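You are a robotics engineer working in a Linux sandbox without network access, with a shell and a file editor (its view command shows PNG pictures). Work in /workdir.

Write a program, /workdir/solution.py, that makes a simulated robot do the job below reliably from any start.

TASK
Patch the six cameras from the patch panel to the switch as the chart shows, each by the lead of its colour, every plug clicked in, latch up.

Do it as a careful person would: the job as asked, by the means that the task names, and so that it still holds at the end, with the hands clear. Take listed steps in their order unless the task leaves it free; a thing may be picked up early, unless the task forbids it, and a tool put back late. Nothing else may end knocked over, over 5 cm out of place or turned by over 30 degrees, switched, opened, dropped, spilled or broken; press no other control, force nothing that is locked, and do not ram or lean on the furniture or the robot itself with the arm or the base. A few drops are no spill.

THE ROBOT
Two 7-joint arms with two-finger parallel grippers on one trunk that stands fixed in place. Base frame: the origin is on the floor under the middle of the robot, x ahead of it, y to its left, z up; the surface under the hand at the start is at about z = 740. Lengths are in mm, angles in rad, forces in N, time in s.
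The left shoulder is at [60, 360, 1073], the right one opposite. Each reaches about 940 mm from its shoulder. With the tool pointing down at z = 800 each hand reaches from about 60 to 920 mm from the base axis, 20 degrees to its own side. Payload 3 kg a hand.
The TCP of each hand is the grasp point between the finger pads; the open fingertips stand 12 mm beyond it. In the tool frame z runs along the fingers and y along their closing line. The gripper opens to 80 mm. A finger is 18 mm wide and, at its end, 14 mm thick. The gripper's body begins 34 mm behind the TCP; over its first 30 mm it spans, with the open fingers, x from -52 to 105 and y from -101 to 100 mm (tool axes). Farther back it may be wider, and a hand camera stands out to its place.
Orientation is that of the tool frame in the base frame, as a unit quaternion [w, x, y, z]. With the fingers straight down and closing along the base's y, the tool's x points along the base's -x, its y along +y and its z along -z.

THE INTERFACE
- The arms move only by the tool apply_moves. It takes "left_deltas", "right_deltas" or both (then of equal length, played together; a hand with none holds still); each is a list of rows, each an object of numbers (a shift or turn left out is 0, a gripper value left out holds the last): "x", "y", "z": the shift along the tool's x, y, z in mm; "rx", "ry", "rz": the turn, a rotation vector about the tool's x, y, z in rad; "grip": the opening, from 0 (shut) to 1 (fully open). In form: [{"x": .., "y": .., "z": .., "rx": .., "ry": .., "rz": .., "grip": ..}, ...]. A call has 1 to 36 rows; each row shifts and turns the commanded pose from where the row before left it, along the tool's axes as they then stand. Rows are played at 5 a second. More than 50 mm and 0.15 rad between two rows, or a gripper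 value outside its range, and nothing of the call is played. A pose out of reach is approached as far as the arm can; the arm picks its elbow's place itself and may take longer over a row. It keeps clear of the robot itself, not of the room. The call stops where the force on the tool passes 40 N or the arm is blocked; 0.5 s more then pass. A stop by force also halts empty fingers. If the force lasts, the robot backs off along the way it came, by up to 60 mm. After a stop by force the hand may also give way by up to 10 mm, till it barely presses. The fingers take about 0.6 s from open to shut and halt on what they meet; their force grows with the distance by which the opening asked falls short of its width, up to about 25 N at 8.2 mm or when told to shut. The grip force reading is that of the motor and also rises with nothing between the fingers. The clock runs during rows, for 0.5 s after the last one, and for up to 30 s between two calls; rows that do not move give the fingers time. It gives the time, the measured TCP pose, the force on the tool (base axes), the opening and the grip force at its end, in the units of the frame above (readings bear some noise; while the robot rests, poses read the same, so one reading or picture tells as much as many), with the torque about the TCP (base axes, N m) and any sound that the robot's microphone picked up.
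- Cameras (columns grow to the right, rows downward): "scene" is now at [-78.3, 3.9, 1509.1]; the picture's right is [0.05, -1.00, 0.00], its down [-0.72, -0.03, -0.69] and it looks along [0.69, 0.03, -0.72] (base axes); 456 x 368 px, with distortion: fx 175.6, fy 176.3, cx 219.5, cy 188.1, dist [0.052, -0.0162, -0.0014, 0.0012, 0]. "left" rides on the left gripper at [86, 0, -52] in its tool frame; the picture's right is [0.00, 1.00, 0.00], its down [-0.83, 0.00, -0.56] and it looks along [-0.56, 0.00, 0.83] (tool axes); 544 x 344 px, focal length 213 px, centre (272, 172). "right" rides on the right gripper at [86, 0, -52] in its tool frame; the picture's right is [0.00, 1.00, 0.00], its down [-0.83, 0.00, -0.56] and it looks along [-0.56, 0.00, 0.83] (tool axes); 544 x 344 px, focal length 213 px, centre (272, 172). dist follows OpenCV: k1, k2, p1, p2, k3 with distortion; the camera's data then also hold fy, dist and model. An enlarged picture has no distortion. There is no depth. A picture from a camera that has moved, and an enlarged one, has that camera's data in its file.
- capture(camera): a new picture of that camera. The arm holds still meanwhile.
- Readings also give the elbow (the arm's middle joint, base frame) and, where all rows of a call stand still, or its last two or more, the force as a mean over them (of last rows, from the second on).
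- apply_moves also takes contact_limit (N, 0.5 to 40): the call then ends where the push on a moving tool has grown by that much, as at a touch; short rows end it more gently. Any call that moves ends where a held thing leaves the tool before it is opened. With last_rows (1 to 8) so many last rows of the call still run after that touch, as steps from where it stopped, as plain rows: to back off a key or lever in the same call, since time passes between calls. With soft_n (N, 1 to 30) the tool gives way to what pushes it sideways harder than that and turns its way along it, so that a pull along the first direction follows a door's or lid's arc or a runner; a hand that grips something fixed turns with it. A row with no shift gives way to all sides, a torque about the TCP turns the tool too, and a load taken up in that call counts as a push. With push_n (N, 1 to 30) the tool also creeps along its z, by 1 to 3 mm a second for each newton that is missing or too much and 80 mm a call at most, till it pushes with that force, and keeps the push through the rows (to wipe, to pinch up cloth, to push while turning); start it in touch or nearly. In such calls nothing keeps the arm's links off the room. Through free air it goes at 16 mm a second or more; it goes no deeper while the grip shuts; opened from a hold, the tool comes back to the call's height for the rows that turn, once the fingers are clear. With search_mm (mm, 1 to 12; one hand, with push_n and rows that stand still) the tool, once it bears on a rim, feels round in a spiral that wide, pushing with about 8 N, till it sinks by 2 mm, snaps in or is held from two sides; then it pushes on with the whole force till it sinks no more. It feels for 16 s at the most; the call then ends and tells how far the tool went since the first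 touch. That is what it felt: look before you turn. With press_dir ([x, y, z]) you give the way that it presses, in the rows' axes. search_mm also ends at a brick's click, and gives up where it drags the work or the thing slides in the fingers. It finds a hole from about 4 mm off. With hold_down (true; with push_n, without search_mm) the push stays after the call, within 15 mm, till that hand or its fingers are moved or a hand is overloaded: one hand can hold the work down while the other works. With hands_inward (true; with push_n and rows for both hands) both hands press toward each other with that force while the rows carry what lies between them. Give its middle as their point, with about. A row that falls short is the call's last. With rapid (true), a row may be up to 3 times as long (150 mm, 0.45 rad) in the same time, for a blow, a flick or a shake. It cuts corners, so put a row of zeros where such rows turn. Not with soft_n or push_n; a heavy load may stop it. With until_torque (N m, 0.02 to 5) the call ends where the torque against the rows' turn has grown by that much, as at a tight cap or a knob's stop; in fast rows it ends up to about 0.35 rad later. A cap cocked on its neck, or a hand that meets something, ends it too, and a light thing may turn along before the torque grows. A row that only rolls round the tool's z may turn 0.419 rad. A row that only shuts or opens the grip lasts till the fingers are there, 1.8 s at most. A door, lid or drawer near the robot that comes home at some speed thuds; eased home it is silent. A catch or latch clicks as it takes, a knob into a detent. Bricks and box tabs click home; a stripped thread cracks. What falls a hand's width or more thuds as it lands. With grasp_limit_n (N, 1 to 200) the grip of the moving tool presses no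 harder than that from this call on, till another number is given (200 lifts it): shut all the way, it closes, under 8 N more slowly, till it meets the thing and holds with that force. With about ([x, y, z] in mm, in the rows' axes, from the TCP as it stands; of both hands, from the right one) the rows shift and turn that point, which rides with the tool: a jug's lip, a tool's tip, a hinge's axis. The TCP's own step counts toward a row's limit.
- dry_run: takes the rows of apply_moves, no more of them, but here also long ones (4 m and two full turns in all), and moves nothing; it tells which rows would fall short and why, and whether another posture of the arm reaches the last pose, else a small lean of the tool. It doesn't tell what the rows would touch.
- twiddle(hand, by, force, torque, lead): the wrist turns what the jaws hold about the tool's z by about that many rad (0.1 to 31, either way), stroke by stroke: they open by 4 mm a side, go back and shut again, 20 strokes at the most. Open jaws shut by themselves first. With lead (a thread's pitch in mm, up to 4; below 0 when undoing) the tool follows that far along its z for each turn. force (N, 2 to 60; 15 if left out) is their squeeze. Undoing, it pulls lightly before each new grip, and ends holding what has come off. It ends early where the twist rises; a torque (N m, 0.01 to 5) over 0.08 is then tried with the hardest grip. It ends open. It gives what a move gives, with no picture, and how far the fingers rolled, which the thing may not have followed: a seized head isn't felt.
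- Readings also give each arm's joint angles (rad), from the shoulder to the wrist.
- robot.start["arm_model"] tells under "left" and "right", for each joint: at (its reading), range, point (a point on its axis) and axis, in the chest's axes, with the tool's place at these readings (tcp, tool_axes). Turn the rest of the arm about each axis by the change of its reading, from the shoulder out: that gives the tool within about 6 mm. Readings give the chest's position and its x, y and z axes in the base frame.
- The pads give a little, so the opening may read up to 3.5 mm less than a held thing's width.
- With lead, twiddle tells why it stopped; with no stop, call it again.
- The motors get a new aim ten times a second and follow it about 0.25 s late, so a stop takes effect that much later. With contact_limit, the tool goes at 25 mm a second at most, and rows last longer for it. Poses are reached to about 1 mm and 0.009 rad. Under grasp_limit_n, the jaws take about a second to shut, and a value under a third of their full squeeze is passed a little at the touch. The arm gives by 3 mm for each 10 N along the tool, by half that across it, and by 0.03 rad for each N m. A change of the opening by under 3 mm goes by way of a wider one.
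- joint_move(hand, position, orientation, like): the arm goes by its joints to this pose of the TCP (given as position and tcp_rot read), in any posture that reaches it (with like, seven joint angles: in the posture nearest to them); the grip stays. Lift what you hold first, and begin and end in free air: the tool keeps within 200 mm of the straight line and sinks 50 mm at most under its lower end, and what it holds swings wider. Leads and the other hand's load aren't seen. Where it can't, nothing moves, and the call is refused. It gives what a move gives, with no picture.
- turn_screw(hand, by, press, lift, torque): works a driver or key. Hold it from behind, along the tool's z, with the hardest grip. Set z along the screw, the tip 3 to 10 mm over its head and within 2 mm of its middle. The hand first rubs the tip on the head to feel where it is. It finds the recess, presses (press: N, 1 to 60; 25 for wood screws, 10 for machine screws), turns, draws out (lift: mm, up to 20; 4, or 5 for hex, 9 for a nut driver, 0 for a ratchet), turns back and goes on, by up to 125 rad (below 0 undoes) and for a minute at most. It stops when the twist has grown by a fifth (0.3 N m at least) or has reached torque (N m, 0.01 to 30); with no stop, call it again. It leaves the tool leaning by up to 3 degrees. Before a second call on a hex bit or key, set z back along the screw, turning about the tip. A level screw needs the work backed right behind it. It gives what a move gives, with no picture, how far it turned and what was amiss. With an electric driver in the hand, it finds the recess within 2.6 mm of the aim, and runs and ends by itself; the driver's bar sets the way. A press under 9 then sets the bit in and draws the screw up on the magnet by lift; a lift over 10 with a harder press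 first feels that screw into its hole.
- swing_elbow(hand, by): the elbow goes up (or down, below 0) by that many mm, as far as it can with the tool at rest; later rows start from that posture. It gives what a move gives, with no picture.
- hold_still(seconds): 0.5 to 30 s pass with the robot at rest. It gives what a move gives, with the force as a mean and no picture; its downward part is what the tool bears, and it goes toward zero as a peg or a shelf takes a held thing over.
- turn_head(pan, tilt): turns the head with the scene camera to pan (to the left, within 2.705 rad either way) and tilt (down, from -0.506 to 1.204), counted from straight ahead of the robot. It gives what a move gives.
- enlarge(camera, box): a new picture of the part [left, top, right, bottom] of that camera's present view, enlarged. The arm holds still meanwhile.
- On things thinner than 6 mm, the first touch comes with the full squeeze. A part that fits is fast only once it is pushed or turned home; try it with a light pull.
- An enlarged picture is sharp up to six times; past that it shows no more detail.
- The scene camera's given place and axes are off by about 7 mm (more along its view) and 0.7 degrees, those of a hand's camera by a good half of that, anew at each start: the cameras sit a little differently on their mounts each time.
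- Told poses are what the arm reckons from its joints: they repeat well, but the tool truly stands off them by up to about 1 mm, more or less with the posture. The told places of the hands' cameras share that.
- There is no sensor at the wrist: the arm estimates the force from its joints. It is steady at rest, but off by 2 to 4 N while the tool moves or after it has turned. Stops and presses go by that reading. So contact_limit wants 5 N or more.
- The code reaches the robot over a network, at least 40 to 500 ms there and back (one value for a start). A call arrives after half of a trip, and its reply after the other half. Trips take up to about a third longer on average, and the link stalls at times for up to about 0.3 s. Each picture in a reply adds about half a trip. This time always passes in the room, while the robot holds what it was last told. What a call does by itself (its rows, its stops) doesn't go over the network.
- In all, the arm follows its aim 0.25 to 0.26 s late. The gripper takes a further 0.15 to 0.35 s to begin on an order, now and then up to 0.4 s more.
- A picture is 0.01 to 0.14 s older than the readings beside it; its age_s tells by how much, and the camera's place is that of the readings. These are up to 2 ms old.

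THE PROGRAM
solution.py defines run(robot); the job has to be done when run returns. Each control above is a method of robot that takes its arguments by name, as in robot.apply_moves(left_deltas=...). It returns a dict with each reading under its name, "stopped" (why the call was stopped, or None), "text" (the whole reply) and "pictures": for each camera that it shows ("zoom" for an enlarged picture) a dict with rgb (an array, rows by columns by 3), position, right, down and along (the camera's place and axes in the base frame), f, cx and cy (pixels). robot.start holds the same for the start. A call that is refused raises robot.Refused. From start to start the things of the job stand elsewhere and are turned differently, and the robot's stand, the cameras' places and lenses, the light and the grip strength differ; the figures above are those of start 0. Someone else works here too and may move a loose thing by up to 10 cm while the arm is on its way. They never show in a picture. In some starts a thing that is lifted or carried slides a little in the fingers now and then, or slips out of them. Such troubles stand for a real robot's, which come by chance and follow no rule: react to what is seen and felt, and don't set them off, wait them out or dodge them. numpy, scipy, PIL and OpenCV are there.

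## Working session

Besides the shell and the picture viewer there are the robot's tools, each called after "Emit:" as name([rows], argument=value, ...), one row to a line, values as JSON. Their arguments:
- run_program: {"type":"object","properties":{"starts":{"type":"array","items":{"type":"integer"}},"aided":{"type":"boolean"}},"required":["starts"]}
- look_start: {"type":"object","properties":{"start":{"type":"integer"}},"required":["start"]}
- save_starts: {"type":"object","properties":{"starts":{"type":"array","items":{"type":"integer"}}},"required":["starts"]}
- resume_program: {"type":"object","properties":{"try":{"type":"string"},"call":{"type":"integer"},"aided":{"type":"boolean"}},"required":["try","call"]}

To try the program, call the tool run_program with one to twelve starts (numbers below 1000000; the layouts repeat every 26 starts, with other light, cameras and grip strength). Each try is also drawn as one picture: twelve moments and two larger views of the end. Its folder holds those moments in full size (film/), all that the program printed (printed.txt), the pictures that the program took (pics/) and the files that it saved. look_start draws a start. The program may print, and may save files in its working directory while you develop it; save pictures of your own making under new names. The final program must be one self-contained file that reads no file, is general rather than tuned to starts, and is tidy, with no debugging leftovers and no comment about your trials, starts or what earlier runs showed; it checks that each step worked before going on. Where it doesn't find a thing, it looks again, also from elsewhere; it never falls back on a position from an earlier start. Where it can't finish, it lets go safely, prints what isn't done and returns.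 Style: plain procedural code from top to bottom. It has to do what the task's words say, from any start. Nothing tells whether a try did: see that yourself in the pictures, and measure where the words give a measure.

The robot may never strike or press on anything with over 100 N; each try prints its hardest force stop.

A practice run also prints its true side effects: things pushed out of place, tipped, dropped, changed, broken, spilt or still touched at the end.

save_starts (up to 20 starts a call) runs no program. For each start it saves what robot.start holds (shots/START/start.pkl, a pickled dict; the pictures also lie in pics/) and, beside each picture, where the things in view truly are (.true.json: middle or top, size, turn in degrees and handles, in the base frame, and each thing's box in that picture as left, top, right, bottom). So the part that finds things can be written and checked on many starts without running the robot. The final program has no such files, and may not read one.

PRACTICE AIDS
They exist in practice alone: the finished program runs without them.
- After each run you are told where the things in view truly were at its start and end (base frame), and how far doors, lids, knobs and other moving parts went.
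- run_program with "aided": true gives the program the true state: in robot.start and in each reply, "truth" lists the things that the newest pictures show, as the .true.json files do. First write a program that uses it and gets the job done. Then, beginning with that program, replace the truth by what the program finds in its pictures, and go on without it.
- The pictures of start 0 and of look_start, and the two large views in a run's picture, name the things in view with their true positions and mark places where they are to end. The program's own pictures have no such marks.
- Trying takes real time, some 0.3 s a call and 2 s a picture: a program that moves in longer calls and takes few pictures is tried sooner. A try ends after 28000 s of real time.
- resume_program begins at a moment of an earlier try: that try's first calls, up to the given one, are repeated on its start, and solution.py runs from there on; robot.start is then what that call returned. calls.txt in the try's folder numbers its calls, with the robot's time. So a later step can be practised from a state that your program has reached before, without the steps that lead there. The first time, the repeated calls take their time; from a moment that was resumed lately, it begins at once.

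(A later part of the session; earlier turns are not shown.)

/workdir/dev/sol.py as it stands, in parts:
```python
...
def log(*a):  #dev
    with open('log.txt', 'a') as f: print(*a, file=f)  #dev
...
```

Emit:
run_program(starts=[0,1,2,3,5,9,13,130], aided=true)

```text
start 0: the program ran to its end; ended at 2312 s after 917 calls; force stops 14, the hardest at 64 N; side effects: none; picture: runs/014_start0/film.png
truly, at the start (base frame, mm): orange patch lead middle [589.0, -218.0, 751.0]; first orange patch plug middle [568.0, -76.0, 753.0], turned 0.0 degrees; second orange patch plug middle [611.0, -76.0, 753.0], turned 0.0 degrees; purple patch lead middle [520.0, 169.0, 751.0]; first purple patch plug middle [499.0, 27.0, 753.0], turned 180.0 degrees; second purple patch plug middle [541.0, 27.0, 753.0], turned 180.0 degrees; red patch lead middle [659.0, -218.0, 751.0]; first red patch plug middle [638.0, -76.0, 753.0], turned 0.0 degrees; second red patch plug middle [681.0, -76.0, 753.0], turned 0.0 degrees; white patch lead middle [590.0, 169.0, 751.0]; first white patch plug middle [569.0, 27.0, 753.0], turned 180.0 degrees; second white patch plug middle [611.0, 27.0, 753.0], turned 180.0 degrees; pink patch lead middle [660.0, 169.0, 751.0]; first pink patch plug middle [639.0, 27.0, 753.0], turned 180.0 degrees; second pink patch plug middle [681.0, 27.0, 753.0], turned 180.0 degrees; teal patch lead middle [519.0, -218.0, 751.0]
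truly, at the end (base frame, mm): orange patch lead middle [546.0, 10.0, 759.0]; first orange patch plug middle [602.0, 165.0, 753.0], turned -53.0 degrees; second orange patch plug middle [727.0, -49.0, 786.0], turned -90.0 degrees; purple patch lead middle [599.0, 17.0, 771.0]; first purple patch plug middle [727.0, -105.0, 786.0], turned -90.0 degrees; second purple patch plug middle [727.0, 139.0, 786.0], turned -90.0 degrees; red patch lead middle [590.0, 42.0, 767.0]; first red patch plug middle [727.0, 111.0, 786.0], turned -90.0 degrees; second red patch plug middle [727.0, -21.0, 786.0], turned -90.0 degrees; white patch lead middle [522.0, 193.0, 750.0]; first white patch plug middle [378.0, 144.0, 745.0], turned 112.0 degrees; second white patch plug middle [419.0, 111.0, 745.0], turned 109.0 degrees; pink patch lead middle [667.0, 78.0, 763.0]; first pink patch plug middle [582.0, 0.0, 755.0], turned 71.0 degrees; second pink patch plug middle [727.0, 55.0, 786.0], turned -90.0 degrees; teal patch lead middle [596.0, -86.0, 770.0]

start 1: the program ran to its end; ended at 1479 s after 989 calls; force stops 0; side effects: none; picture: runs/014_start1/film.png
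truly, at the start (base frame, mm): orange patch lead middle [597.0, -110.0, 751.0]; first orange patch plug middle [577.0, 32.0, 753.0], turned -1.0 degrees; second orange patch plug middle [619.0, 32.0, 753.0], turned -1.0 degrees; purple patch lead middle [531.0, 278.0, 751.0]; first purple patch plug middle [508.0, 136.0, 753.0], turned 179.0 degrees; second purple patch plug middle [550.0, 136.0, 753.0], turned 179.0 degrees; red patch lead middle [667.0, -110.0, 751.0]; first red patch plug middle [647.0, 31.0, 753.0], turned -1.0 degrees; second red patch plug middle [689.0, 31.0, 753.0], turned -1.0 degrees; white patch lead middle [601.0, 277.0, 751.0]; first white patch plug middle [578.0, 136.0, 753.0], turned 179.0 degrees; second white patch plug middle [620.0, 135.0, 753.0], turned 179.0 degrees; pink patch lead middle [671.0, 276.0, 751.0]; first pink patch plug middle [648.0, 135.0, 753.0], turned 179.0 degrees; second pink patch plug middle [690.0, 134.0, 753.0], turned 179.0 degrees; teal patch lead middle [527.0, -109.0, 751.0]
truly, at the end (base frame, mm): orange patch lead middle [575.0, -47.0, 759.0]; first orange patch plug middle [369.0, -54.0, 745.0], turned 87.0 degrees; second orange patch plug middle [735.0, 58.0, 786.0], turned -91.0 degrees; purple patch lead middle [488.0, 304.0, 748.0]; first purple patch plug middle [303.0, 263.0, 745.0], turned 113.0 degrees; second purple patch plug middle [550.0, 136.0, 753.0], turned -179.0 degrees; red patch lead middle [631.0, -24.0, 759.0]; first red patch plug middle [461.0, -3.0, 747.0], turned 65.0 degrees; second red patch plug middle [736.0, 86.0, 786.0], turned -91.0 degrees; white patch lead middle [600.0, 277.0, 751.0]; first white patch plug middle [576.0, 136.0, 753.0], turned 178.0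 degrees; second white patch plug middle [620.0, 135.0, 753.0], turned 179.0 degrees; pink patch lead middle [671.0, 276.0, 751.0]; first pink patch plug middle [648.0, 135.0, 753.0], turned 179.0 degrees; second pink patch plug middle [690.0, 134.0, 753.0], turned 179.0 degrees; teal patch lead middle [523.0, -130.0, 759.0]

start 2: the program ran to its end; ended at 2496 s after 1009 calls; force stops 16, the hardest at 59 N; side effects: none; picture: runs/014_start2/film.png
truly, at the start (base frame, mm): orange patch lead middle [605.0, -177.0, 751.0]; first orange patch plug middle [579.0, -36.0, 753.0], turned 2.0 degrees; second orange patch plug middle [621.0, -35.0, 753.0], turned 2.0 degrees; purple patch lead middle [521.0, 207.0, 751.0]; first purple patch plug middle [505.0, 64.0, 753.0], turned -178.0 degrees; second purple patch plug middle [547.0, 66.0, 753.0], turned -178.0 degrees; red patch lead middle [675.0, -174.0, 751.0]; first red patch plug middle [649.0, -34.0, 753.0], turned 2.0 degrees; second red patch plug middle [691.0, -32.0, 753.0], turned 2.0 degrees; white patch lead middle [591.0, 209.0, 751.0]; first white patch plug middle [575.0, 67.0, 753.0], turned -178.0 degrees; second white patch plug middle [617.0, 69.0, 753.0], turned -178.0 degrees; pink patch lead middle [661.0, 212.0, 751.0]; first pink patch plug middle [645.0, 70.0, 753.0], turned -178.0 degrees; second pink patch plug middle [687.0, 71.0, 753.0], turned -178.0 degrees; teal patch lead middle [535.0, -180.0, 751.0]
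truly, at the end (base frame, mm): orange patch lead middle [518.0, -135.0, 764.0]; first orange patch plug middle [562.0, 31.0, 785.0], turned -55.0 degrees; second orange patch plug middle [685.0, -147.0, 785.0], turned -55.0 degrees; purple patch lead middle [415.0, 67.0, 757.0]; first purple patch plug middle [204.0, 98.0, 740.0], turned 88.0 degrees; second purple patch plug middle [578.0, 8.0, 785.0], turned -55.0 degrees; red patch lead middle [523.0, -152.0, 761.0]; first red patch plug middle [594.0, -15.0, 785.0], turned -55.0 degrees; second red patch plug middle [669.0, -124.0, 785.0], turned -55.0 degrees; white patch lead middle [518.0, 234.0, 750.0]; first white patch plug middle [422.0, 124.0, 745.0], turned 149.0 degrees; second white patch plug middle [439.0, 124.0, 745.0], turned 142.0 degrees; pink patch lead middle [634.0, 208.0, 751.0]; first pink patch plug middle [510.0, 107.0, 753.0], turned 147.0 degrees; second pink patch plug middle [706.0, 53.0, 753.0], turned -159.0 degrees; teal patch lead middle [476.0, 154.0, 755.0]

start 3: the program ran to its end; ended at 1345 s after 686 calls; force stops 4, the hardest at 56 N; side effects: none; picture: runs/014_start3/film.png
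truly, at the start (base frame, mm): orange patch lead middle [603.0, -316.0, 751.0]; first orange patch plug middle [583.0, -174.0, 753.0], turned -1.0 degrees; second orange patch plug middle [625.0, -175.0, 753.0], turned -1.0 degrees; purple patch lead middle [537.0, 71.0, 751.0]; first purple patch plug middle [515.0, -70.0, 753.0], turned 179.0 degrees; second purple patch plug middle [557.0, -71.0, 753.0], turned 179.0 degrees; red patch lead middle [673.0, -317.0, 751.0]; first red patch plug middle [653.0, -175.0, 753.0], turned -1.0 degrees; second red patch plug middle [695.0, -176.0, 753.0], turned -1.0 degrees; white patch lead middle [607.0, 70.0, 751.0]; first white patch plug middle [585.0, -71.0, 753.0], turned 179.0 degrees; second white patch plug middle [627.0, -72.0, 753.0], turned 179.0 degrees; pink patch lead middle [678.0, 69.0, 751.0]; first pink patch plug middle [655.0, -72.0, 753.0], turned 179.0 degrees; second pink patch plug middle [697.0, -72.0, 753.0], turned 179.0 degrees; teal patch lead middle [533.0, -315.0, 751.0]
truly, at the end (base frame, mm): orange patch lead middle [612.0, -39.0, 769.0]; first orange patch plug middle [744.0, 68.0, 786.0], turned -91.0 degrees; second orange patch plug middle [742.0, -148.0, 786.0], turned -91.0 degrees; purple patch lead middle [614.0, -78.0, 771.0]; first purple patch plug middle [741.0, -204.0, 786.0], turned -91.0 degrees; second purple patch plug middle [744.0, 40.0, 786.0], turned -91.0 degrees; red patch lead middle [673.0, -317.0, 751.0]; first red patch plug middle [654.0, -175.0, 753.0], turned -1.0 degrees; second red patch plug middle [695.0, -176.0, 753.0], turned -1.0 degrees; white patch lead middle [542.0, 97.0, 750.0]; first white patch plug middle [399.0, 46.0, 745.0], turned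 113.0 degrees; second white patch plug middle [442.0, 7.0, 745.0], turned 117.0 degrees; pink patch lead middle [606.0, -97.0, 766.0]; first pink patch plug middle [741.0, -176.0, 786.0], turned -91.0 degrees; second pink patch plug middle [743.0, -44.0, 786.0], turned -91.0 degrees; teal patch lead middle [610.0, -180.0, 770.0]

start 5: the program ran to its end; ended at 1602 s after 1120 calls; force stops 1, the hardest at 43 N; side effects: none; picture: runs/014_start5/film.png
truly, at the start (base frame, mm): orange patch lead middle [640.0, -122.0, 751.0]; first orange patch plug middle [626.0, 20.0, 753.0], turned -3.0 degrees; second orange patch plug middle [668.0, 18.0, 753.0], turned -3.0 degrees; purple patch lead middle [588.0, 267.0, 751.0]; first purple patch plug middle [561.0, 126.0, 753.0], turned 177.0 degrees; second purple patch plug middle [603.0, 124.0, 753.0], turned 177.0 degrees; red patch lead middle [710.0, -126.0, 751.0]; first red patch plug middle [696.0, 17.0, 753.0], turned -3.0 degrees; second red patch plug middle [738.0, 15.0, 753.0], turned -3.0 degrees; white patch lead middle [658.0, 263.0, 751.0]; first white patch plug middle [631.0, 123.0, 753.0], turned 177.0 degrees; second white patch plug middle [673.0, 121.0, 753.0], turned 177.0 degrees; pink patch lead middle [728.0, 260.0, 751.0]; first pink patch plug middle [701.0, 120.0, 753.0], turned 177.0 degrees; second pink patch plug middle [743.0, 118.0, 753.0], turned 177.0 degrees; teal patch lead middle [570.0, -119.0, 751.0]
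truly, at the end (base frame, mm): orange patch lead middle [510.0, -29.0, 748.0]; first orange patch plug middle [376.0, 20.0, 745.0], turned 64.0 degrees; second orange patch plug middle [387.0, 39.0, 745.0], turned 61.0 degrees; purple patch lead middle [587.0, 201.0, 751.0]; first purple patch plug middle [431.0, 182.0, 745.0], turned 126.0 degrees; second purple patch plug middle [600.0, 10.0, 754.0], turned 175.0 degrees; red patch lead middle [476.0, 59.0, 770.0]; first red patch plug middle [597.0, 156.0, 789.0], turned -81.0 degrees; second red patch plug middle [618.0, 26.0, 788.0], turned -81.0 degrees; white patch lead middle [600.0, 295.0, 750.0]; first white patch plug middle [470.0, 227.0, 745.0], turned 109.0 degrees; second white patch plug middle [506.0, 198.0, 746.0], turned 129.0 degrees; pink patch lead middle [623.0, 218.0, 750.0]; first pink patch plug middle [482.0, 166.0, 745.0], turned 128.0 degrees; second pink patch plug middle [615.0, 52.0, 753.0], turned 174.0 degrees; teal patch lead middle [554.0, -62.0, 759.0]

start 9: the program ran to its end; ended at 1815 s after 1304 calls; force stops 9, the hardest at 52 N; side effects: none; picture: runs/014_start9/film.png
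truly, at the start (base frame, mm): orange patch lead middle [592.0, -329.0, 751.0]; first orange patch plug middle [573.0, -187.0, 753.0], turned -1.0 degrees; second orange patch plug middle [615.0, -188.0, 753.0], turned -1.0 degrees; purple patch lead middle [527.0, 58.0, 751.0]; first purple patch plug middle [504.0, -83.0, 753.0], turned 179.0 degrees; second purple patch plug middle [546.0, -83.0, 753.0], turned 179.0 degrees; red patch lead middle [662.0, -330.0, 751.0]; first red patch plug middle [643.0, -188.0, 753.0], turned -1.0 degrees; second red patch plug middle [685.0, -189.0, 753.0], turned -1.0 degrees; white patch lead middle [597.0, 57.0, 751.0]; first white patch plug middle [574.0, -84.0, 753.0], turned 179.0 degrees; second white patch plug middle [616.0, -84.0, 753.0], turned 179.0 degrees; pink patch lead middle [667.0, 56.0, 751.0]; first pink patch plug middle [644.0, -85.0, 753.0], turned 179.0 degrees; second pink patch plug middle [686.0, -85.0, 753.0], turned 179.0 degrees; teal patch lead middle [522.0, -328.0, 751.0]
truly, at the end (base frame, mm): orange patch lead middle [592.0, -329.0, 751.0]; first orange patch plug middle [573.0, -187.0, 753.0], turned -1.0 degrees; second orange patch plug middle [615.0, -188.0, 753.0], turned -1.0 degrees; purple patch lead middle [525.0, 52.0, 761.0]; first purple patch plug middle [349.0, -69.0, 747.0], turned 129.0 degrees; second purple patch plug middle [734.0, 26.0, 786.0], turned -91.0 degrees; red patch lead middle [662.0, -330.0, 751.0]; first red patch plug middle [643.0, -188.0, 753.0], turned -1.0 degrees; second red patch plug middle [685.0, -189.0, 753.0], turned -1.0 degrees; white patch lead middle [555.0, 52.0, 758.0]; first white patch plug middle [390.0, -35.0, 745.0], turned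 140.0 degrees; second white patch plug middle [733.0, -30.0, 786.0], turned -91.0 degrees; pink patch lead middle [625.0, 3.0, 760.0]; first pink patch plug middle [592.0, -147.0, 753.0], turned 169.0 degrees; second pink patch plug middle [733.0, -58.0, 786.0], turned -91.0 degrees; teal patch lead middle [478.0, -354.0, 748.0]

start 13: the program ran to its end; ended at 1528 s after 696 calls; force stops 0; side effects: none; picture: runs/014_start13/film.png
truly, at the start (base frame, mm): orange patch lead middle [644.0, -270.0, 751.0]; first orange patch plug middle [622.0, -129.0, 753.0], turned 1.0 degrees; second orange patch plug middle [664.0, -129.0, 753.0], turned 1.0 degrees; purple patch lead middle [570.0, 115.0, 751.0]; first purple patch plug middle [550.0, -26.0, 753.0], turned -179.0 degrees; second purple patch plug middle [592.0, -26.0, 753.0], turned -179.0 degrees; red patch lead middle [714.0, -270.0, 751.0]; first red patch plug middle [692.0, -128.0, 753.0], turned 1.0 degrees; second red patch plug middle [734.0, -128.0, 753.0], turned 1.0 degrees; white patch lead middle [640.0, 116.0, 751.0]; first white patch plug middle [620.0, -26.0, 753.0], turned -179.0 degrees; second white patch plug middle [662.0, -25.0, 753.0], turned -179.0 degrees; pink patch lead middle [710.0, 117.0, 751.0]; first pink patch plug middle [690.0, -25.0, 753.0], turned -179.0 degrees; second pink patch plug middle [732.0, -24.0, 753.0], turned -179.0 degrees; teal patch lead middle [574.0, -271.0, 751.0]
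truly, at the end (base frame, mm): orange patch lead middle [646.0, 4.0, 770.0]; first orange patch plug middle [776.0, 116.0, 786.0], turned -89.0 degrees; second orange patch plug middle [779.0, -100.0, 786.0], turned -89.0 degrees; purple patch lead middle [650.0, -35.0, 771.0]; first purple patch plug middle [780.0, -156.0, 786.0], turned -89.0 degrees; second purple patch plug middle [777.0, 88.0, 786.0], turned -89.0 degrees; red patch lead middle [641.0, -13.0, 767.0]; first red patch plug middle [777.0, 60.0, 786.0], turned -89.0 degrees; second red patch plug middle [779.0, -72.0, 786.0], turned -89.0 degrees; white patch lead middle [571.0, 146.0, 750.0]; first white patch plug middle [438.0, 68.0, 745.0], turned 120.0 degrees; second white patch plug middle [490.0, 44.0, 746.0], turned 126.0 degrees; pink patch lead middle [642.0, -75.0, 766.0]; first pink patch plug middle [779.0, -128.0, 786.0], turned -89.0 degrees; second pink patch plug middle [778.0, 4.0, 786.0], turned -89.0 degrees; teal patch lead middle [648.0, -139.0, 770.0]

start 130: the program ran to its end; ended at 1470 s after 666 calls; force stops 6, the hardest at 54 N; side effects: none; picture: runs/014_start130/film.png
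truly, at the start (base frame, mm): orange patch lead middle [589.0, -218.0, 751.0]; first orange patch plug middle [568.0, -76.0, 753.0], turned 0.0 degrees; second orange patch plug middle [611.0, -76.0, 753.0], turned 0.0 degrees; purple patch lead middle [520.0, 169.0, 751.0]; first purple patch plug middle [499.0, 27.0, 753.0], turned 180.0 degrees; second purple patch plug middle [541.0, 27.0, 753.0], turned 180.0 degrees; red patch lead middle [659.0, -218.0, 751.0]; first red patch plug middle [638.0, -76.0, 753.0], turned 0.0 degrees; second red patch plug middle [681.0, -76.0, 753.0], turned 0.0 degrees; white patch lead middle [590.0, 169.0, 751.0]; first white patch plug middle [569.0, 27.0, 753.0], turned 180.0 degrees; second white patch plug middle [611.0, 27.0, 753.0], turned 180.0 degrees; pink patch lead middle [660.0, 169.0, 751.0]; first pink patch plug middle [639.0, 27.0, 753.0], turned 180.0 degrees; second pink patch plug middle [681.0, 27.0, 753.0], turned 180.0 degrees; teal patch lead middle [519.0, -218.0, 751.0]
truly, at the end (base frame, mm): orange patch lead middle [612.0, 56.0, 770.0]; first orange patch plug middle [727.0, -49.0, 786.0], turned -90.0 degrees; second orange patch plug middle [727.0, 167.0, 786.0], turned -90.0 degrees; purple patch lead middle [598.0, 15.0, 770.0]; first purple patch plug middle [727.0, -105.0, 786.0], turned -90.0 degrees; second purple patch plug middle [727.0, 139.0, 786.0], turned -90.0 degrees; red patch lead middle [591.0, 31.0, 765.0]; first red patch plug middle [727.0, 111.0, 786.0], turned -90.0 degrees; second red patch plug middle [727.0, -21.0, 786.0], turned -90.0 degrees; white patch lead middle [583.0, 123.0, 763.0]; first white patch plug middle [727.0, 83.0, 786.0], turned -90.0 degrees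; second white patch plug middle [429.0, 51.0, 746.0], turned 117.0 degrees; pink patch lead middle [593.0, 12.0, 765.0]; first pink patch plug middle [727.0, -77.0, 786.0], turned -90.0 degrees; second pink patch plug middle [727.0, 55.0, 786.0], turned -90.0 degrees; teal patch lead middle [596.0, -87.0, 768.0]
```

```bash
cd /workdir; grep -v '^    \|kept\|cable' runs/014_start13/log.txt | cut -c1-150 | head -110
```

```text
cabinet 0.78 [790. -79. 741.   0.]
calibrated left [9, 9, 8, 7] [789.72, -75.67, 748.2, 0.74] [4.83, 6.63, -3.0, -0.02, -0.17, -0.32]
calibrated right [10, 9, 8, 8] [789.3, -76.24, 747.5, 0.63] [3.46, 0.15, -2.44, -0.16, 0.03, -0.12]
chart fits [100  99  99 100 100  99] [75 78 95 64 74 95] [100 100 100 100 100 100] [90 91 84 97 92 86] [10  3 16  4  5 28]
{'orange': [0, 7], 'purple': [1, 9], 'red': [2, 6], 'white': [3, 11], 'pink': [4, 8], 'teal': [5, 12]}
SPREAD teal t 51.7
  inspected teal [-236.9  -55.5    5.    90.     1.     0. ] fit 0.69 guess [-237.2  -54.6   90. ] 
SPREAD teal t 75.5
  inspected teal [-194.8  -55.     5.    90.     0.    -2.9] fit 0.69 guess [-194.3  -54.6   90. ] 
SPREAD orange t 95.4
  inspected orange [-166.9  -55.9    6.1   90.     1.    -2.9] fit 0.73 guess [-166.1  -53.1   90. ] TRUE err [-1.5 -1.   0.7] dyaw -0.4 tilt 0 h 10
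SPREAD orange t 114.8
  inspected orange [-125.1  -55.2    5.4   90.8    0.     0. ] fit 0.71 guess [-124.7  -54.6   90. ] TRUE err [-1.4 -0.7 -0.1] dyaw 0.4 tilt 0 h 10
SPREAD red t 133.7
  inspected red [-97.3 -55.7   5.4  91.5   0.    0. ] fit 0.67 guess [-96.6 -54.6  90. ] TRUE err [-1.6 -1.4 -0.1] dyaw 1.1 tilt 0 h 10
SPREAD red t 153.8
  inspected red [-54.9 -54.8   4.6  90.   -1.    0. ] fit 0.67 guess [-52.1 -53.1  80. ] TRUE err [-0.1 -0.9 -0.9] dyaw -0.4 tilt 0 h 10
SPREAD purple t 181.4
  inspected purple [-237.8   53.9    4.2  -90.7    1.    -2.9] fit 0.72 guess [-235.6   55.   -90. ] TRUE err [ 2.3  1.2 -0.5] dyaw -1.0 tilt 0 h 10
SPREAD purple t 206.2
  inspected purple [-195.9   53.7    4.3  -90.8    0.    -2.9] fit 0.73 guess [-194.2   53.5  -90. ] TRUE err [ 2.1  1.2 -0.5] dyaw -0.0 tilt 0 h 10
SPREAD white t 225.6
  inspected white [-168.    54.2    5.4  -89.3    2.     0. ] fit 0.56 guess [-166.    59.4  -90. ] TRUE err [1.1 0.  0.7] dyaw 0.5 tilt 0 h 10
SPREAD white t 244.8
  inspected white [-125.6   53.1    4.2  -89.3    0.     0. ] fit 0.60 guess [-123.1   59.4  -90. ] TRUE err [ 2.8  1.5 -0.5] dyaw 0.5 tilt 0 h 10
SPREAD pink t 263.9
  inspected pink [-97.3  54.1   5.  -90.    1.    0. ] fit 0.81 guess [-96.5  53.5 -90. ] TRUE err [1.4 0.7 0.3] dyaw -0.3 tilt 0 h 10
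SPREAD pink t 284.2
  inspected pink [-55.6  54.4   5.8 -90.    1.    0. ] fit 0.82 guess [-53.5  52.  -80. ] TRUE err [0.5 0.5 1. ] dyaw -0.3 tilt 0 h 10
PATCH red [2, 6] t 305.7
  seen red 0.62 [-247 -109  140] 0.61 [-188  -93  130] 0.38 [ -71 -239  -70] 0.35 [-133 -238  -70] 0.34 [-101 -193  -60]
  hold ('right', 0, 8) jack 6
  inspected red [-186.9  -95.     5.   134.5    0.     0. ] fit 0.66 guess [-188.3  -93.1  130. ] TRUE err [-1.9 -0.8 -0.5] dyaw -0.9 tilt 0 h 10
  crowding 0.00
  held match 0.55 (6, 9)
  FELT right yaw 0 click True off [-1.7  0.  -0.2 -0.2 -0.1] pulled 0.0 w 12.5
PATCH red [2] t 347.2
  seen red 0.69 [-280 -111  160] 0.41 [-24  15 170] 0.37 [-98 -33  90] 0.36 [ -28    4 -170] 0.36 [ -37 -141   90]
  hold ('left', -180, 8) jack 2
  inspected red [-279.1 -110.9   -0.4  157.8   -8.1   -2.9] fit 0.79 guess [-280.7 -111.9  160. ] TRUE err [-0.8 -0.5  0.3] dyaw -0.5 tilt -6 h 15
  crowding 0.31
PATCH red [2] t 377.4
  seen red 0.65 [-304  -54  150] 0.41 [-24  13 170] 0.36 [ -86 -110  -60] 0.36 [-103  -42   90] 0.34 [-256  -72  -20]
  hold ('left', -180, 8) jack 2
  inspected red [-302.8  -55.6   -3.   155.2   -8.1    2.9] fit 0.79 guess [-304.9  -54.4  150. ] TRUE err [-0.8  0.5 -1.3] dyaw -0.0 tilt -6 h 15
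  crowding 0.00
  held match 0.54 (6, 14)
  FELT left yaw -180 click True off [-0.9  0.4 -1.3 -0.2  0.4] pulled 0.0 w 12.5
PATCH pink [4, 8] t 430.0
  seen pink 0.69 [-238  102 -140] 0.50 [-185   92 -130] 0.40 [-74 237  70] 0.39 [-137  231   70] 0.37 [-194  139   40]
  hold ('left', 0, 8) jack 4
  inspected pink [-186.3   91.1    5.4 -133.     1.     0. ] fit 0.46 guess [-185.3   92.  -130. ] TRUE err [0.6 1.7 0.6] dyaw -0.3 tilt 0 h 10
  crowding 0.07
PATCH pink [4, 8] t 456.0
  seen pink 0.67 [-237  102 -140] 0.63 [-185   83 -130] 0.40 [-77 232  70] 0.39 [-136  234   70] 0.38 [-168  182   60]
  hold ('left', 0, 8) jack 4
  inspected pink [-184.5   85.1    6.1 -131.5    0.     0. ] fit 0.61 guess [-185.3   83.1 -130. ] TRUE err [0.7 1.7 1.3] dyaw 0.2 tilt 0 h 10
  crowding 0.17
PATCH pink [4, 8] t 480.8
  seen pink 0.70 [-237  103 -140] 0.66 [-177   77 -120] 0.39 [-75 238  70] 0.37 [-136  234   70] 0.37 [-102  189 -130]
  hold ('left', 0, 8) jack 4
  inspected pink [-178.9   78.     5.4 -127.8   -1.9    0. ] fit 0.81 guess [-177.9   77.2 -120. ] TRUE err [1.  1.6 0.5] dyaw -0.0 tilt 0 h 10
  crowding 0.07
  held match 0.68 (0, 12)
  FELT left yaw 0 click True off [ 2.   0.3  0.8  0.4 -0.8] pulled 0.0 w 12.5
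PATCH pink [8] t 521.2
  seen pink 0.61 [-241   97 -120] 0.47 [ -19   77 -170] 0.44 [-62 234  70] 0.41 [ -52   80 -180] 0.39 [-102  170   90]
  hold ('right', 180, 8) jack 8
  inspected pink [-241.2  100.7    5.  -122.2   -8.   -12. ] fit 0.56 guess [-241.6   97.9 -120. ] TRUE err [-0.8 -0.3 -1. ] dyaw -4.6 tilt -1 h 10
  crowding 0.20
PATCH pink [8] t 553.3
  seen pink 0.77 [-304   73 -120] 0.49 [-261  148   60] 0.47 [-123  229   90] 0.46 [ -22   77 -170] 0.42 [-180  234   40]
  hold ('right', 180, 8) jack 8
  inspected pink [-305.6   73.9   -1.9 -124.5  -10.     0. ] fit 0.75 guess [-305.    73.1 -120. ] TRUE err [-0.6  2.  -1. ] dyaw -0.9 tilt -7 h 15
  crowding 0.00
  held match 0.87 (5, 20)
  FELT right yaw 180 click True off [-0.3  0.1  0.  -0.1  0.7] pulled 0.0 w 12.5
PATCH orange [0, 7] t 602.5
  seen orange 0.70 [-339 -137  140] 0.69 [-298 -120  140] 0.37 [-256 -149  -30] 0.37 [-164 -244  -60] 0.36 [-288 -176  130]
  hold ('right', 0, 8) jack 7
  inspected orange [-295.5 -121.7   -1.5  140.7   -6.     0. ] fit 0.68 guess [-298.9 -121.   140. ] TRUE err [-1.1 -0.9  0.6] dyaw 0.3 tilt -6 h 15
  crowding 0.00
  held match 0.30 (6, 5)
  FAILED to plug in; width 12.5
PATCH orange [0, 7] t 638.7
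  seen orange 0.74 [-362 -151  160] 0.47 [-166   -2   60] 0.37 [-138 -239    0] 0.37 [-312 -176  -30] 0.37 [-270 -185  -20]
  hold ('right', 0, 8) jack 7
  inspected orange [-167.9   -4.6    5.8   61.5    0.     0. ] fit 0.48 guess [-166.1   -2.8   60. ] TRUE err [-0.  -1.3  0.2] dyaw 0.1 tilt -1 h 10
  crowding 0.76
PATCH orange [0, 7] t 663.6
  seen orange 0.71 [-351 -148  160] 0.58 [-154  -44   70] 0.39 [-210 -245  -60] 0.38 [-274 -192  -40] 0.36 [-244 -211  150]
  hold ('right', 0, 8) jack 7
  inspected orange [-155.7  -45.2    5.    70.8    0.     0. ] fit 0.48 guess [-154.3  -44.2   70. ] TRUE err [-0.4 -1.4 -0.5] dyaw 0.4 tilt -1 h 11
  crowding 0.46
PATCH orange [0, 7] t 686.7
  seen orange 0.67 [-335 -136  140] 0.53 [-200  -63   80] 0.40 [-226 -242  -60] 0.38 [-163 -244  -60] 0.38 [-294 -173  150]
  hold ('right', 0, 8) jack 7
  inspected orange [-201.2  -66.5    5.    82.3    2.     0. ] fit 0.55 guess [-200.2  -63.5   80. ] TRUE err [-3.3 -1.7 -0.3] dyaw -0.1 tilt -2 h 11
  crowding 0.96
PATCH orange [0, 7] t 709.2
  seen orange 0.67 [-324 -137  140] 0.65 [-164  -94   80] 0.39 [-255 -214  -60] 0.38 [-226 -245  -60] 0.37 [-143 -239  -60]
  hold ('right', 0, 8) jack 7
  inspected orange [-165.8  -94.2    5.    86.8   -1.     0. ] fit 0.70 guess [-164.7  -94.6   80. ] TRUE err [-0.7 -1.7 -0.6] dyaw 0.4 tilt -1 h 11
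  crowding 0.00
  held match 0.49 (6, 7)
  FELT right yaw 0 click True off [-0.2 -0.2  0.1 -0.2  0.3] pulled 0.0 w 12.5
PATCH orange [0] t 744.9
  seen orange 0.75 [-344 -170  160] 0.46 [ -22  -24 -170] 0.42 [-151 -215 -180] 0.41 [-169 -204    0] 0.39 [-288 -187  150]
  hold ('left', -180, 8) jack 0
  inspected orange [-344.  -168.5   -2.3  157.7   -5.9    0. ] fit 0.80 guess [-344.2 -170.8  160. ] TRUE err [-0.8  0.   0.6] dyaw -0.5 tilt -4 h 14
```

```bash
cd /workdir; grep -v '^    \|cable' runs/014_start13/log.txt | cut -c1-150 | sed -n '/PATCH white/,/PATCH teal/p' | head -24; echo; echo START1; sed -n '/SPREAD purple/,/SPREAD white/p' runs/014_start1/log.txt | sed 's/F \[[^]]*\]//; s/  */ /g' | cut -c1-260 | head -24
```

```text
PATCH white [3, 11] t 828.3
   kept k076_state
   kept k077_survey
  seen white 0.41 [-294  126 -150] 0.36 [-335  136 -140] 0.35 [-240  225   50]
   kept k078_survey
  seen white 0.41 [-294  126 -150] 0.36 [-335  136 -140] 0.35 [-240  225   50]
   kept k079_survey
  seen white 0.41 [-294  126 -150] 0.40 [-295  124 -150] 0.36 [-337  135 -140] 0.36 [-335  136 -140] 0.35 [-240  225   50]
   kept k080_survey
  seen white 0.41 [-294  126 -150] 0.36 [-337  135 -140] 0.35 [-240  225   50]
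  hold ('left', 0, 8) jack 3
   kept k081_inspect_white
  inspected white [-295.9  125.2   -2.2 -144.8   -1.   177.1] fit 0.28 guess [-294.4  126.  -150. ] TRUE err [ 1.3  0.8 -0.1] dyaw 1.0 tilt -6 h 15
  crowding 0.00
PATCH white [3, 11] t 886.5
   kept k082_state
   kept k083_survey
  seen white 0.39 [-294  124 -150] 0.35 [-240  225   50] 0.34 [-336  136 -140]
   kept k084_survey
  seen white 0.39 [-294  124 -150] 0.35 [-240  225   50] 0.34 [-336  136 -140]
   kept k085_survey
  seen white 0.39 [-295  123 -150] 0.39 [-294  124 -150] 0.36 [-337  135 -140] 0.35 [-240  225   50] 0.34 [-336  136 -140]
   kept k086_survey
  seen white 0.39 [-295  123 -150] 0.36 [-337  135 -140] 0.35 [-240  225   50]

START1
SPREAD purple t 161.3
 left t 168.4 aim [-272.1 68.6 125. -90. -0. ] err [-0.1 0.8 -0.1 -0.3 -0.1] w 80.0 el [ 179. 335. 1376.] q [-0.2 0.1 0.7 2.5 -0.2 0.5 -1. ] 
 left t 170.2 aim [-202.1 68.7 125. -90. -0. ] err [ 0.4 0.8 -0.8 0.2 -0.1] w 80.0 el [ 229. 346. 1352.] q [-0.2 0.3 0.6 2.3 -0.3 0.6 -1. ] 
 kept k011_inspect_purple
 inspected purple [-238.4 53.4 4.6 -90.7 2. 0. ] fit 0.73 guess [-237.2 53.6 -90. ] TRUE err [ 1.7 -0.9 -0.3] dyaw -0.4 tilt 0 h 10
 cable 12 [ 0 1 3 4 6 7 9 10 12 13 15] [-238. 85.4 3.7 -90.7]
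 left t 173.3 aim [-238. 85.4 100. -90.7 -0. ] err [-0.3 0.3 -0.4 0.1 -0.2] w 13.8 el [ 220. 347. 1357.] q [-0.2 0.3 0.6 2.4 -0.3 0.5 -1. ] 
 left t 175.8 aim [-238. 85.4 12.8 -90.7 0. ] err [0.2 0.3 0. 0.1 0.1] w 13.8 el [ 285. 341. 1309.] q [-0. 0.5 0.4 2.4 -0.6 0.3 -0.8] 
 left t 177.1 aim [-237.9 85.6 12.8 -90.7 0. ] err [0.1 0.1 0. 0.1 0. ] w 3.5 el [ 285. 341. 1309.] q [-0. 0.5 0.4 2.4 -0.6 0.3 -0.8] 
 left t 180.5 aim [-415.6 193.4 6.5 -149. 0. ] err [-0.4 -0.5 0.4 -0. 0.1] w 3.5 el [ 239. 374. 1346.] q [-0.1 0.3 0.1 2.8 -1.5 0. -1.2] 
 left t 182.3 aim [-415.7 193.2 6.7 -149. 0. ] err [-0.4 -0.3 0.3 -0. 0.1] w 14.5 el [ 239. 374. 1346.] q [-0.1 0.3 0.1 2.8 -1.5 0. -1.2] 
 left t 183.8 aim [-416.1 192.9 115. -149. 0.1] err [ 0.1 0.7 -70.4 -0. -0. ] w 14.5 el [ 174. 369. 1379.] q [-0.4 0.1 0.5 3. -0.8 0.1 -1.8] ['left hand out of reach, approached as far as the arm can: row 4 (row 4: joint 4 at its end (1 is at the shoulder); sh
SPREAD purple t 183.8
 left t 184.7 aim [-230.7 68.6 125. -90. 0. ] err [-185.6 124.7 -80.3 -59. -0.1] w 14.5 el [ 174. 369. 1379.] q [-0.4 0.1 0.5 3. -0.8 0.1 -1.8] ["left hand out of reach, approached as far as the arm can: row 1 (row 1: the arm would meet the robot's body; short
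 left t 185.8 aim [-160.7 68.6 125. -90. -0. ] err [-255.6 124.7 -80.4 -59. -0. ] w 14.5 el [ 174. 369. 1379.] q [-0.4 0.1 0.5 3. -0.8 0.1 -1.8] ["left hand out of reach, approached as far as the arm can: row 1 (row 1: the arm would meet the robot's body; shor
 kept k012_inspect_purple
 inspected purple [-254.6 56.4 21.5 -66. 0. -180. ] fit 0.00 guess [-195.7 53.6 -90. ] TRUE err [-24.5 -52.2 16.5] dyaw 24.3 tilt 0 h 10
SPREAD white t 185.8
```

```bash
cd /workdir; cat > dev/troubles.py <<'E'
import sys,re,glob
for d in sorted(glob.glob('/workdir/runs/%s*'%sys.argv[1])):
    print('==',d[14:]); last=-99; n=0; ctx=''
    for l in open(d+'/log.txt'):
        if l[:5] in('PATCH','SPREA','CHECK'): ctx=l.split(' t ')[0].strip()
        m=re.match(r'    (\w+) t ([\d.]+) aim (\[.*?\]) err (\[.*?\]) F (\[.*?\]) w (\S+) el (\[.*?\]) q (\[.*?\]) (.+)',l)
        if not m: continue
        e=m[9]
        if not ('reach' in e or 'stopped' in e) or 'it sank' in e or ('contact' in e or 'touch' in e) and 'all' not in sys.argv: continue
        t=float(m[2])
        if t-last>25 and n<int(sys.argv[2]):
            e=e.replace('out of reach, approached as far as the arm can','OOR').replace('(1 is at the shoulder)','')
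            print(re.sub(' +',' ',' '.join([ctx,m[1],m[2],m[3],'err',m[4],'w',m[6],'q',m[8],e[:125]]))); n+=1
        last=t
E
python3 dev/troubles.py 014 6
```

```text
== 014_start0
PATCH red [2, 6] right 386.8 [-23.1 4.6 47.9 -0.1 8.3] err [ 4.9 -0. 0. -0. 0. ] w 12.6 q [ 0.7 0.9 -0.3 1.4 0.3 0.7 0.4] ["stopped in row 5 (right hand): the force on the tool changed by as much as was asked; the commanded pose now lies on the ro
PATCH red [2] left 629.2 [-19.4 136.7 46.7 0. 7.9] err [ 5. 0. -0. 0. 0.] w 12.6 q [-2.1 -1.1 2.3 1.6 0.9 0.8 -0.1] ["stopped in row 5 (left hand): the force on the tool changed by as much as was asked; the commanded pose now lies on the row
PATCH pink [4, 8] left 714.5 [-19. 81. 48.2 0.2 7.1] err [ 4.9 -0.1 0. 0. 0. ] w 12.6 q [-2. -1.2 2.1 1.4 1.1 1. -0.1] ["stopped in row 5 (left hand): the force on the tool changed by as much as was asked; the commanded pose now lies on the row
PATCH pink [8] left 816.2 [-25. 79.8 15.6 -0. 28. ] err [ 0.5 -0.4 41.1 -0. 0.7] w 0.0 q [-1.9 -1.1 2.3 1.7 1.1 0.3 -0.2] ['stopped in row 6 (left hand): the force on the tool passed its limit at 62 N (the readings are from after the stop); the co
PATCH pink [8] left 842.8 [ 9.2 100.7 41.5 -135.5 0. ] err [ 2.1 -1.3 37.1 0.2 -0.2] w 14.1 q [-0.2 1.2 1. 1.2 -1. 1.2 -1.6] ['stopped in row 5 (left hand): the force on the tool passed its limit at 42 N (the readings are from after the stop); the co
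PATCH pink [8] left 904.0 [-25. 81.9 15.7 -0. 28. ] err [ 1.2 1.5 42.1 -0. 0.5] w 9.6 q [-0. 0.9 0.5 1.7 -1.3 0.5 1.4] ['stopped in row 6 (left hand): the force on the tool passed its limit at 64 N (the readings are from after the stop); the co
== 014_start1
SPREAD purple left 183.8 [-416.1 192.9 115. -149. 0.1] err [ 0.1 0.7 -70.4 -0. -0. ] w 14.5 q [-0.4 0.1 0.5 3. -0.8 0.1 -1.8] ['left hand OOR: row 4 (row 4: joint 4 at its end ; short by 23.0 mm and 0.0 rad)']
== 014_start13
PATCH red [2, 6] right 342.8 [-22.3 4. 46.3 -0.2 7.9] err [ 5. -0. -0. 0. 0.] w 12.5 q [ 0.4 1. 0. 1.3 -0.1 0.7 0.4] ["stopped in row 4 (right hand): the force on the tool changed by as much as was asked; the commanded pose now lies on the ro
PATCH red [2] left 425.4 [ -21.1 136.4 44. -180.2 -7.6] err [ 5. -0. -0. -0. -0.] w 12.5 q [ 0. 1.1 0.6 1.2 -0.7 0.9 -2.4] ["stopped in row 5 (left hand): the force on the tool changed by as much as was asked; the commanded pose now lies on the row
PATCH pink [4, 8] left 516.8 [-17.9 80.3 49.4 0.4 7.2] err [5. 0. 0. 0. 0.] w 12.5 q [ 0.5 1.1 -0.1 1. -0. 0.9 0.5] ["stopped in row 5 (left hand): the force on the tool changed by as much as was asked; the commanded pose now lies on the row
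PATCH pink [8] right 598.1 [-20.9 -51.9 45.1 180. -7.3] err [ 5. -0. 0. -0. -0.] w 12.5 q [-0. 1. 0.5 1.4 -0.6 0.8 -2.5] ["stopped in row 5 (right hand): the force on the tool changed by as much as was asked; the commanded pose now lies on the ro
PATCH orange [0, 7] right 740.4 [-20.5 -24.2 47. -0.2 8.3] err [ 4.9 -0. 0. -0. 0. ] w 12.5 q [ 0.6 1. -0.3 1.4 0.3 0.7 0.2] ["stopped in row 5 (right hand): the force on the tool changed by as much as was asked; the commanded pose now lies on the ro
PATCH orange [0] left 823.4 [ -19.7 192.5 47. -180.6 -7.9] err [ 4.2 -0. -0.5 0. -0. ] w 12.5 q [-0.1 1. 0.6 1.4 -0.7 0.8 -2.4] ["stopped in row 6 (left hand): the force on the tool changed by as much as was asked; the commanded pose now lies on the row
== 014_start130
PATCH red [2, 6] right 373.9 [-17.9 3.9 47.4 -0.1 7.9] err [ 5. -0. -0. -0. 0.] w 12.5 q [ 0.8 1. -0.4 1.4 0.4 0.7 0.3] ["stopped in row 5 (right hand): the force on the tool changed by as much as was asked; the commanded pose now lies on the ro
PATCH red [2] left 456.5 [ -20. 136. 44.6 -180.1 -7.1] err [ 5. -0. 0. 0. -0.] w 12.5 q [-2.3 -0.9 2.5 1.6 0.7 0.7 -3.1] ["stopped in row 5 (left hand): the force on the tool changed by as much as was asked; the commanded pose now lies on the row
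PATCH pink [4, 8] left 522.1 [-20.7 80. 45.7 0.3 7.6] err [ 5. 0. -0. -0. 0.] w 12.5 q [-2. -1.2 2.1 1.4 1.1 1. -0.1] ["stopped in row 5 (left hand): the force on the tool changed by as much as was asked; the commanded pose now lies on the row
PATCH pink [8] right 602.9 [-20.5 -52.1 47.2 180.1 -8.1] err [ 5. 0. 0. 0. -0.] w 12.5 q [ 0.3 0.8 0.1 1.6 -0.3 0.6 -2.6] ["stopped in row 5 (right hand): the force on the tool changed by as much as was asked; the commanded pose now lies on the ro
PATCH orange [0, 7] right 645.6 [-17.1 -23.7 48.6 -0.2 7.8] err [ 2.9 -0.3 0.1 0. 0.2] w 12.5 q [ 0.8 0.9 -0.5 1.5 0.5 0.7 0.2] ["stopped in row 8 (right hand): the force on the tool changed by as much as was asked; the commanded pose now lies on the ro
PATCH orange [0] left 693.1 [ -20. 191.7 46. -180.1 -7.8] err [ 5. 0.1 -0. 0. -0. ] w 12.5 q [-2.3 -0.9 2.5 1.7 0.7 0.6 -3.3] ["stopped in row 5 (left hand): the force on the tool changed by as much as was asked; the commanded pose now lies on the row
== 014_start2
PATCH red [2, 6] right 368.1 [-250. 0. 300. 90. -22.] err [ 68.9 0.3 -129.6 -63.2 21.8] w 15.5 q [-1.5 -0.8 2. 1.8 0.9 1.1 -0.4] ['heard: thud', 'stopped in row 6 (right hand): the held thing left the tool; the commanded pose is now the measured one']
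PATCH red [2, 6] right 442.3 [-19.6 3. 46.3 0.2 8.1] err [ 4.9 0. 0. -0. 0. ] w 12.6 q [-2. -1.3 2.2 1.2 1.1 1. 0.1] ["stopped in row 5 (right hand): the force on the tool changed by as much as was asked; the commanded pose now lies on the ro
PATCH red [2] left 528.6 [ -21. 136. 44.9 -180.3 -7.2] err [ 5. -0. 0. 0. 0.] w 12.6 q [-2.3 -0.9 2.6 1.7 0.7 0.7 -3.2] ["stopped in row 5 (left hand): the force on the tool changed by as much as was asked; the commanded pose now lies on the row
PATCH pink [4, 8] left 583.0 [-25. 124.8 15.6 0. 28. ] err [ 0.6 2.4 40.3 0.6 0.9] w 0.4 q [-2. -1.1 2.3 1.8 1.3 0.3 -0.4] ['stopped in row 6 (left hand): the force on the tool passed its limit at 57 N (the readings are from after the stop); the co
PATCH pink [4, 8] left 732.4 [-25. 124.6 15.6 0. 28. ] err [ 0.8 -1.2 40.8 0.1 0.9] w 0.0 q [ 0.6 0.7 -0.3 1.9 -0.3 0. 0.8] ['stopped in row 6 (left hand): the force on the tool passed its limit at 52 N (the readings are from after the stop); the co
PATCH pink [4, 8] left 758.2 [-25. 124.4 15.6 0. 28. ] err [ 0.8 -0. 40.8 -0.1 0.6] w 0.0 q [ 0.6 0.8 -0.3 1.9 -0.1 0. 0.6] ['stopped in row 6 (left hand): the force on the tool passed its limit at 53 N (the readings are from after the stop); the co
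== 014_start3
SPREAD teal right 68.0 [-415. -193.6 115. 149. 0.2] err [ -0.5 0. -67.6 0. -0. ] w 14.4 q [-0.5 0.1 0.4 3. -0.6 0.1 -2. ] ['right hand OOR: row 4 (row 4: joint 4 at its end ; short by 21.0 mm and 0.0 rad)']
PATCH pink [8] left 431.5 [-25. 82. 15.6 -0. 28. ] err [-0.1 -0. 40.5 0.1 0.1] w 14.0 q [ 0.8 1. -0.3 1.5 -0.1 0.3 0.8] ['stopped in row 4 (left hand): the force on the tool passed its limit at 40 N (the readings are from after the stop); the co
PATCH pink [8] right 469.9 [-18.9 -51.2 47. 180.1 -8. ] err [ 5. 0. 0. 0. -0.] w 12.4 q [-2.4 -0.9 2.6 1.6 0.7 0.6 -3.2] ["stopped in row 5 (right hand): the force on the tool changed by as much as was asked; the commanded pose now lies on the ro
PATCH orange [0, 7] right 530.0 [-20.7 -23.4 53.3 0.1 7.2] err [ 5. 0.1 0. -0. 0.2] w 12.0 q [-2.1 -1.2 2.1 1.6 1.1 0.9 -0.2] ["stopped in row 5 (right hand): the force on the tool changed by as much as was asked; the commanded pose now lies on the ro
PATCH orange [0] left 569.6 [-18.7 191.9 47.2 -0.4 8. ] err [ 5. -0. 0. -0. 0.] w 12.4 q [ 0.7 0.9 -0.3 1.5 0.3 0.7 0.2] ["stopped in row 5 (left hand): the force on the tool changed by as much as was asked; the commanded pose now lies on the row
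PATCH white [3, 11] left 899.4 [-250. -0. 300. -90. -22.] err [-20.4 68.1 -70. 43.1 8.1] w 14.2 q [ 2.9 -1.1 -1.6 1.7 -1. 1.7 0.6] ['left hand OOR: row 11 (row 11: joint 1 at its end ; short by 17.0 mm and 0.122 rad)']
== 014_start5
PATCH red [2, 6] left 373.4 [-21.4 4.3 46.4 -0.4 7.6] err [ 5.1 -0.1 -0. 0.3 -0. ] w 12.6 q [-2.1 -1.4 2. 1.1 1.3 1.1 -0.1] ["stopped in row 5 (left hand): the force on the tool changed by as much as was asked; the commanded pose now lies on the row
PATCH red [2] left 449.1 [ -21.1 136.2 44.1 -180.2 -7.1] err [ 5. -0. 0. 0. -0.] w 12.6 q [-2.3 -1.2 2.2 1.4 1.1 1. -3.5] ["stopped in row 5 (left hand): the force on the tool changed by as much as was asked; the commanded pose now lies on the row
PATCH pink [4, 8] right 510.9 [-250. -0. 300. 90. -22.] err [ 0.1 -25.3 -4.2 -5.5 1.2] w 0.0 q [ 0.2 0.6 0.8 1.4 -0.6 1.6 -0.4] ['right hand OOR: row 13 (row 13: the arm would meet the other arm; short by 26.0 mm and 0.105 rad)']
PATCH pink [4, 8] right 537.0 [-250. -0. 300. 90. -22.] err [ 0.4 -19.7 -2.5 -4.6 1.3] w 0.0 q [ 0.2 0.7 0.9 1.4 -0.6 1.7 -0.4] ['right hand OOR: row 13 (row 13: the arm would meet the other arm; short by 19.0 mm and 0.07 rad)']
PATCH pink [4, 8] right 575.1 [-250. -0.1 300. 90. -22. ] err [ 1.5 -19.4 -3.5 -4.5 1. ] w 0.0 q [ 0.1 0.7 0.9 1.4 -0.7 1.7 -0.4] ['right hand OOR: row 13 (row 13: the arm would meet the other arm; short by 21.0 mm and 0.087 rad)']
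PATCH pink [4, 8] right 624.3 [-250. -0. 300. 90. -22.] err [ 0.2 -20.4 -3.3 -4.5 1.1] w 0.0 q [ 0.1 0.7 1. 1.4 -0.7 1.7 -0.4] ['right hand OOR: row 13 (row 13: the arm would meet the other arm; short by 21.0 mm and 0.087 rad)']
== 014_start9
SPREAD teal right 74.6 [-162.3 -69.5 125. 90. -0. ] err [-165.4 -81. -7.2 38.3 -0.4] w 14.1 q [ 0.6 0.3 -0.5 2.3 -2.9 -0.6 0.8] ['right hand OOR: row 3 (row 3: joint 5, 6 at its end ; short by 8.0 mm and 0.035 rad)']
PATCH purple [1, 9] left 1347.2 [-19.8 163.7 47.9 -0.1 7.5] err [ 5. -0. 0.1 0. 0. ] w 12.5 q [ 0.3 0.9 0.2 1.4 -0.3 0.7 0.6] ["stopped in row 5 (left hand): the force on the tool changed by as much as was asked; the commanded pose now lies on the row
```

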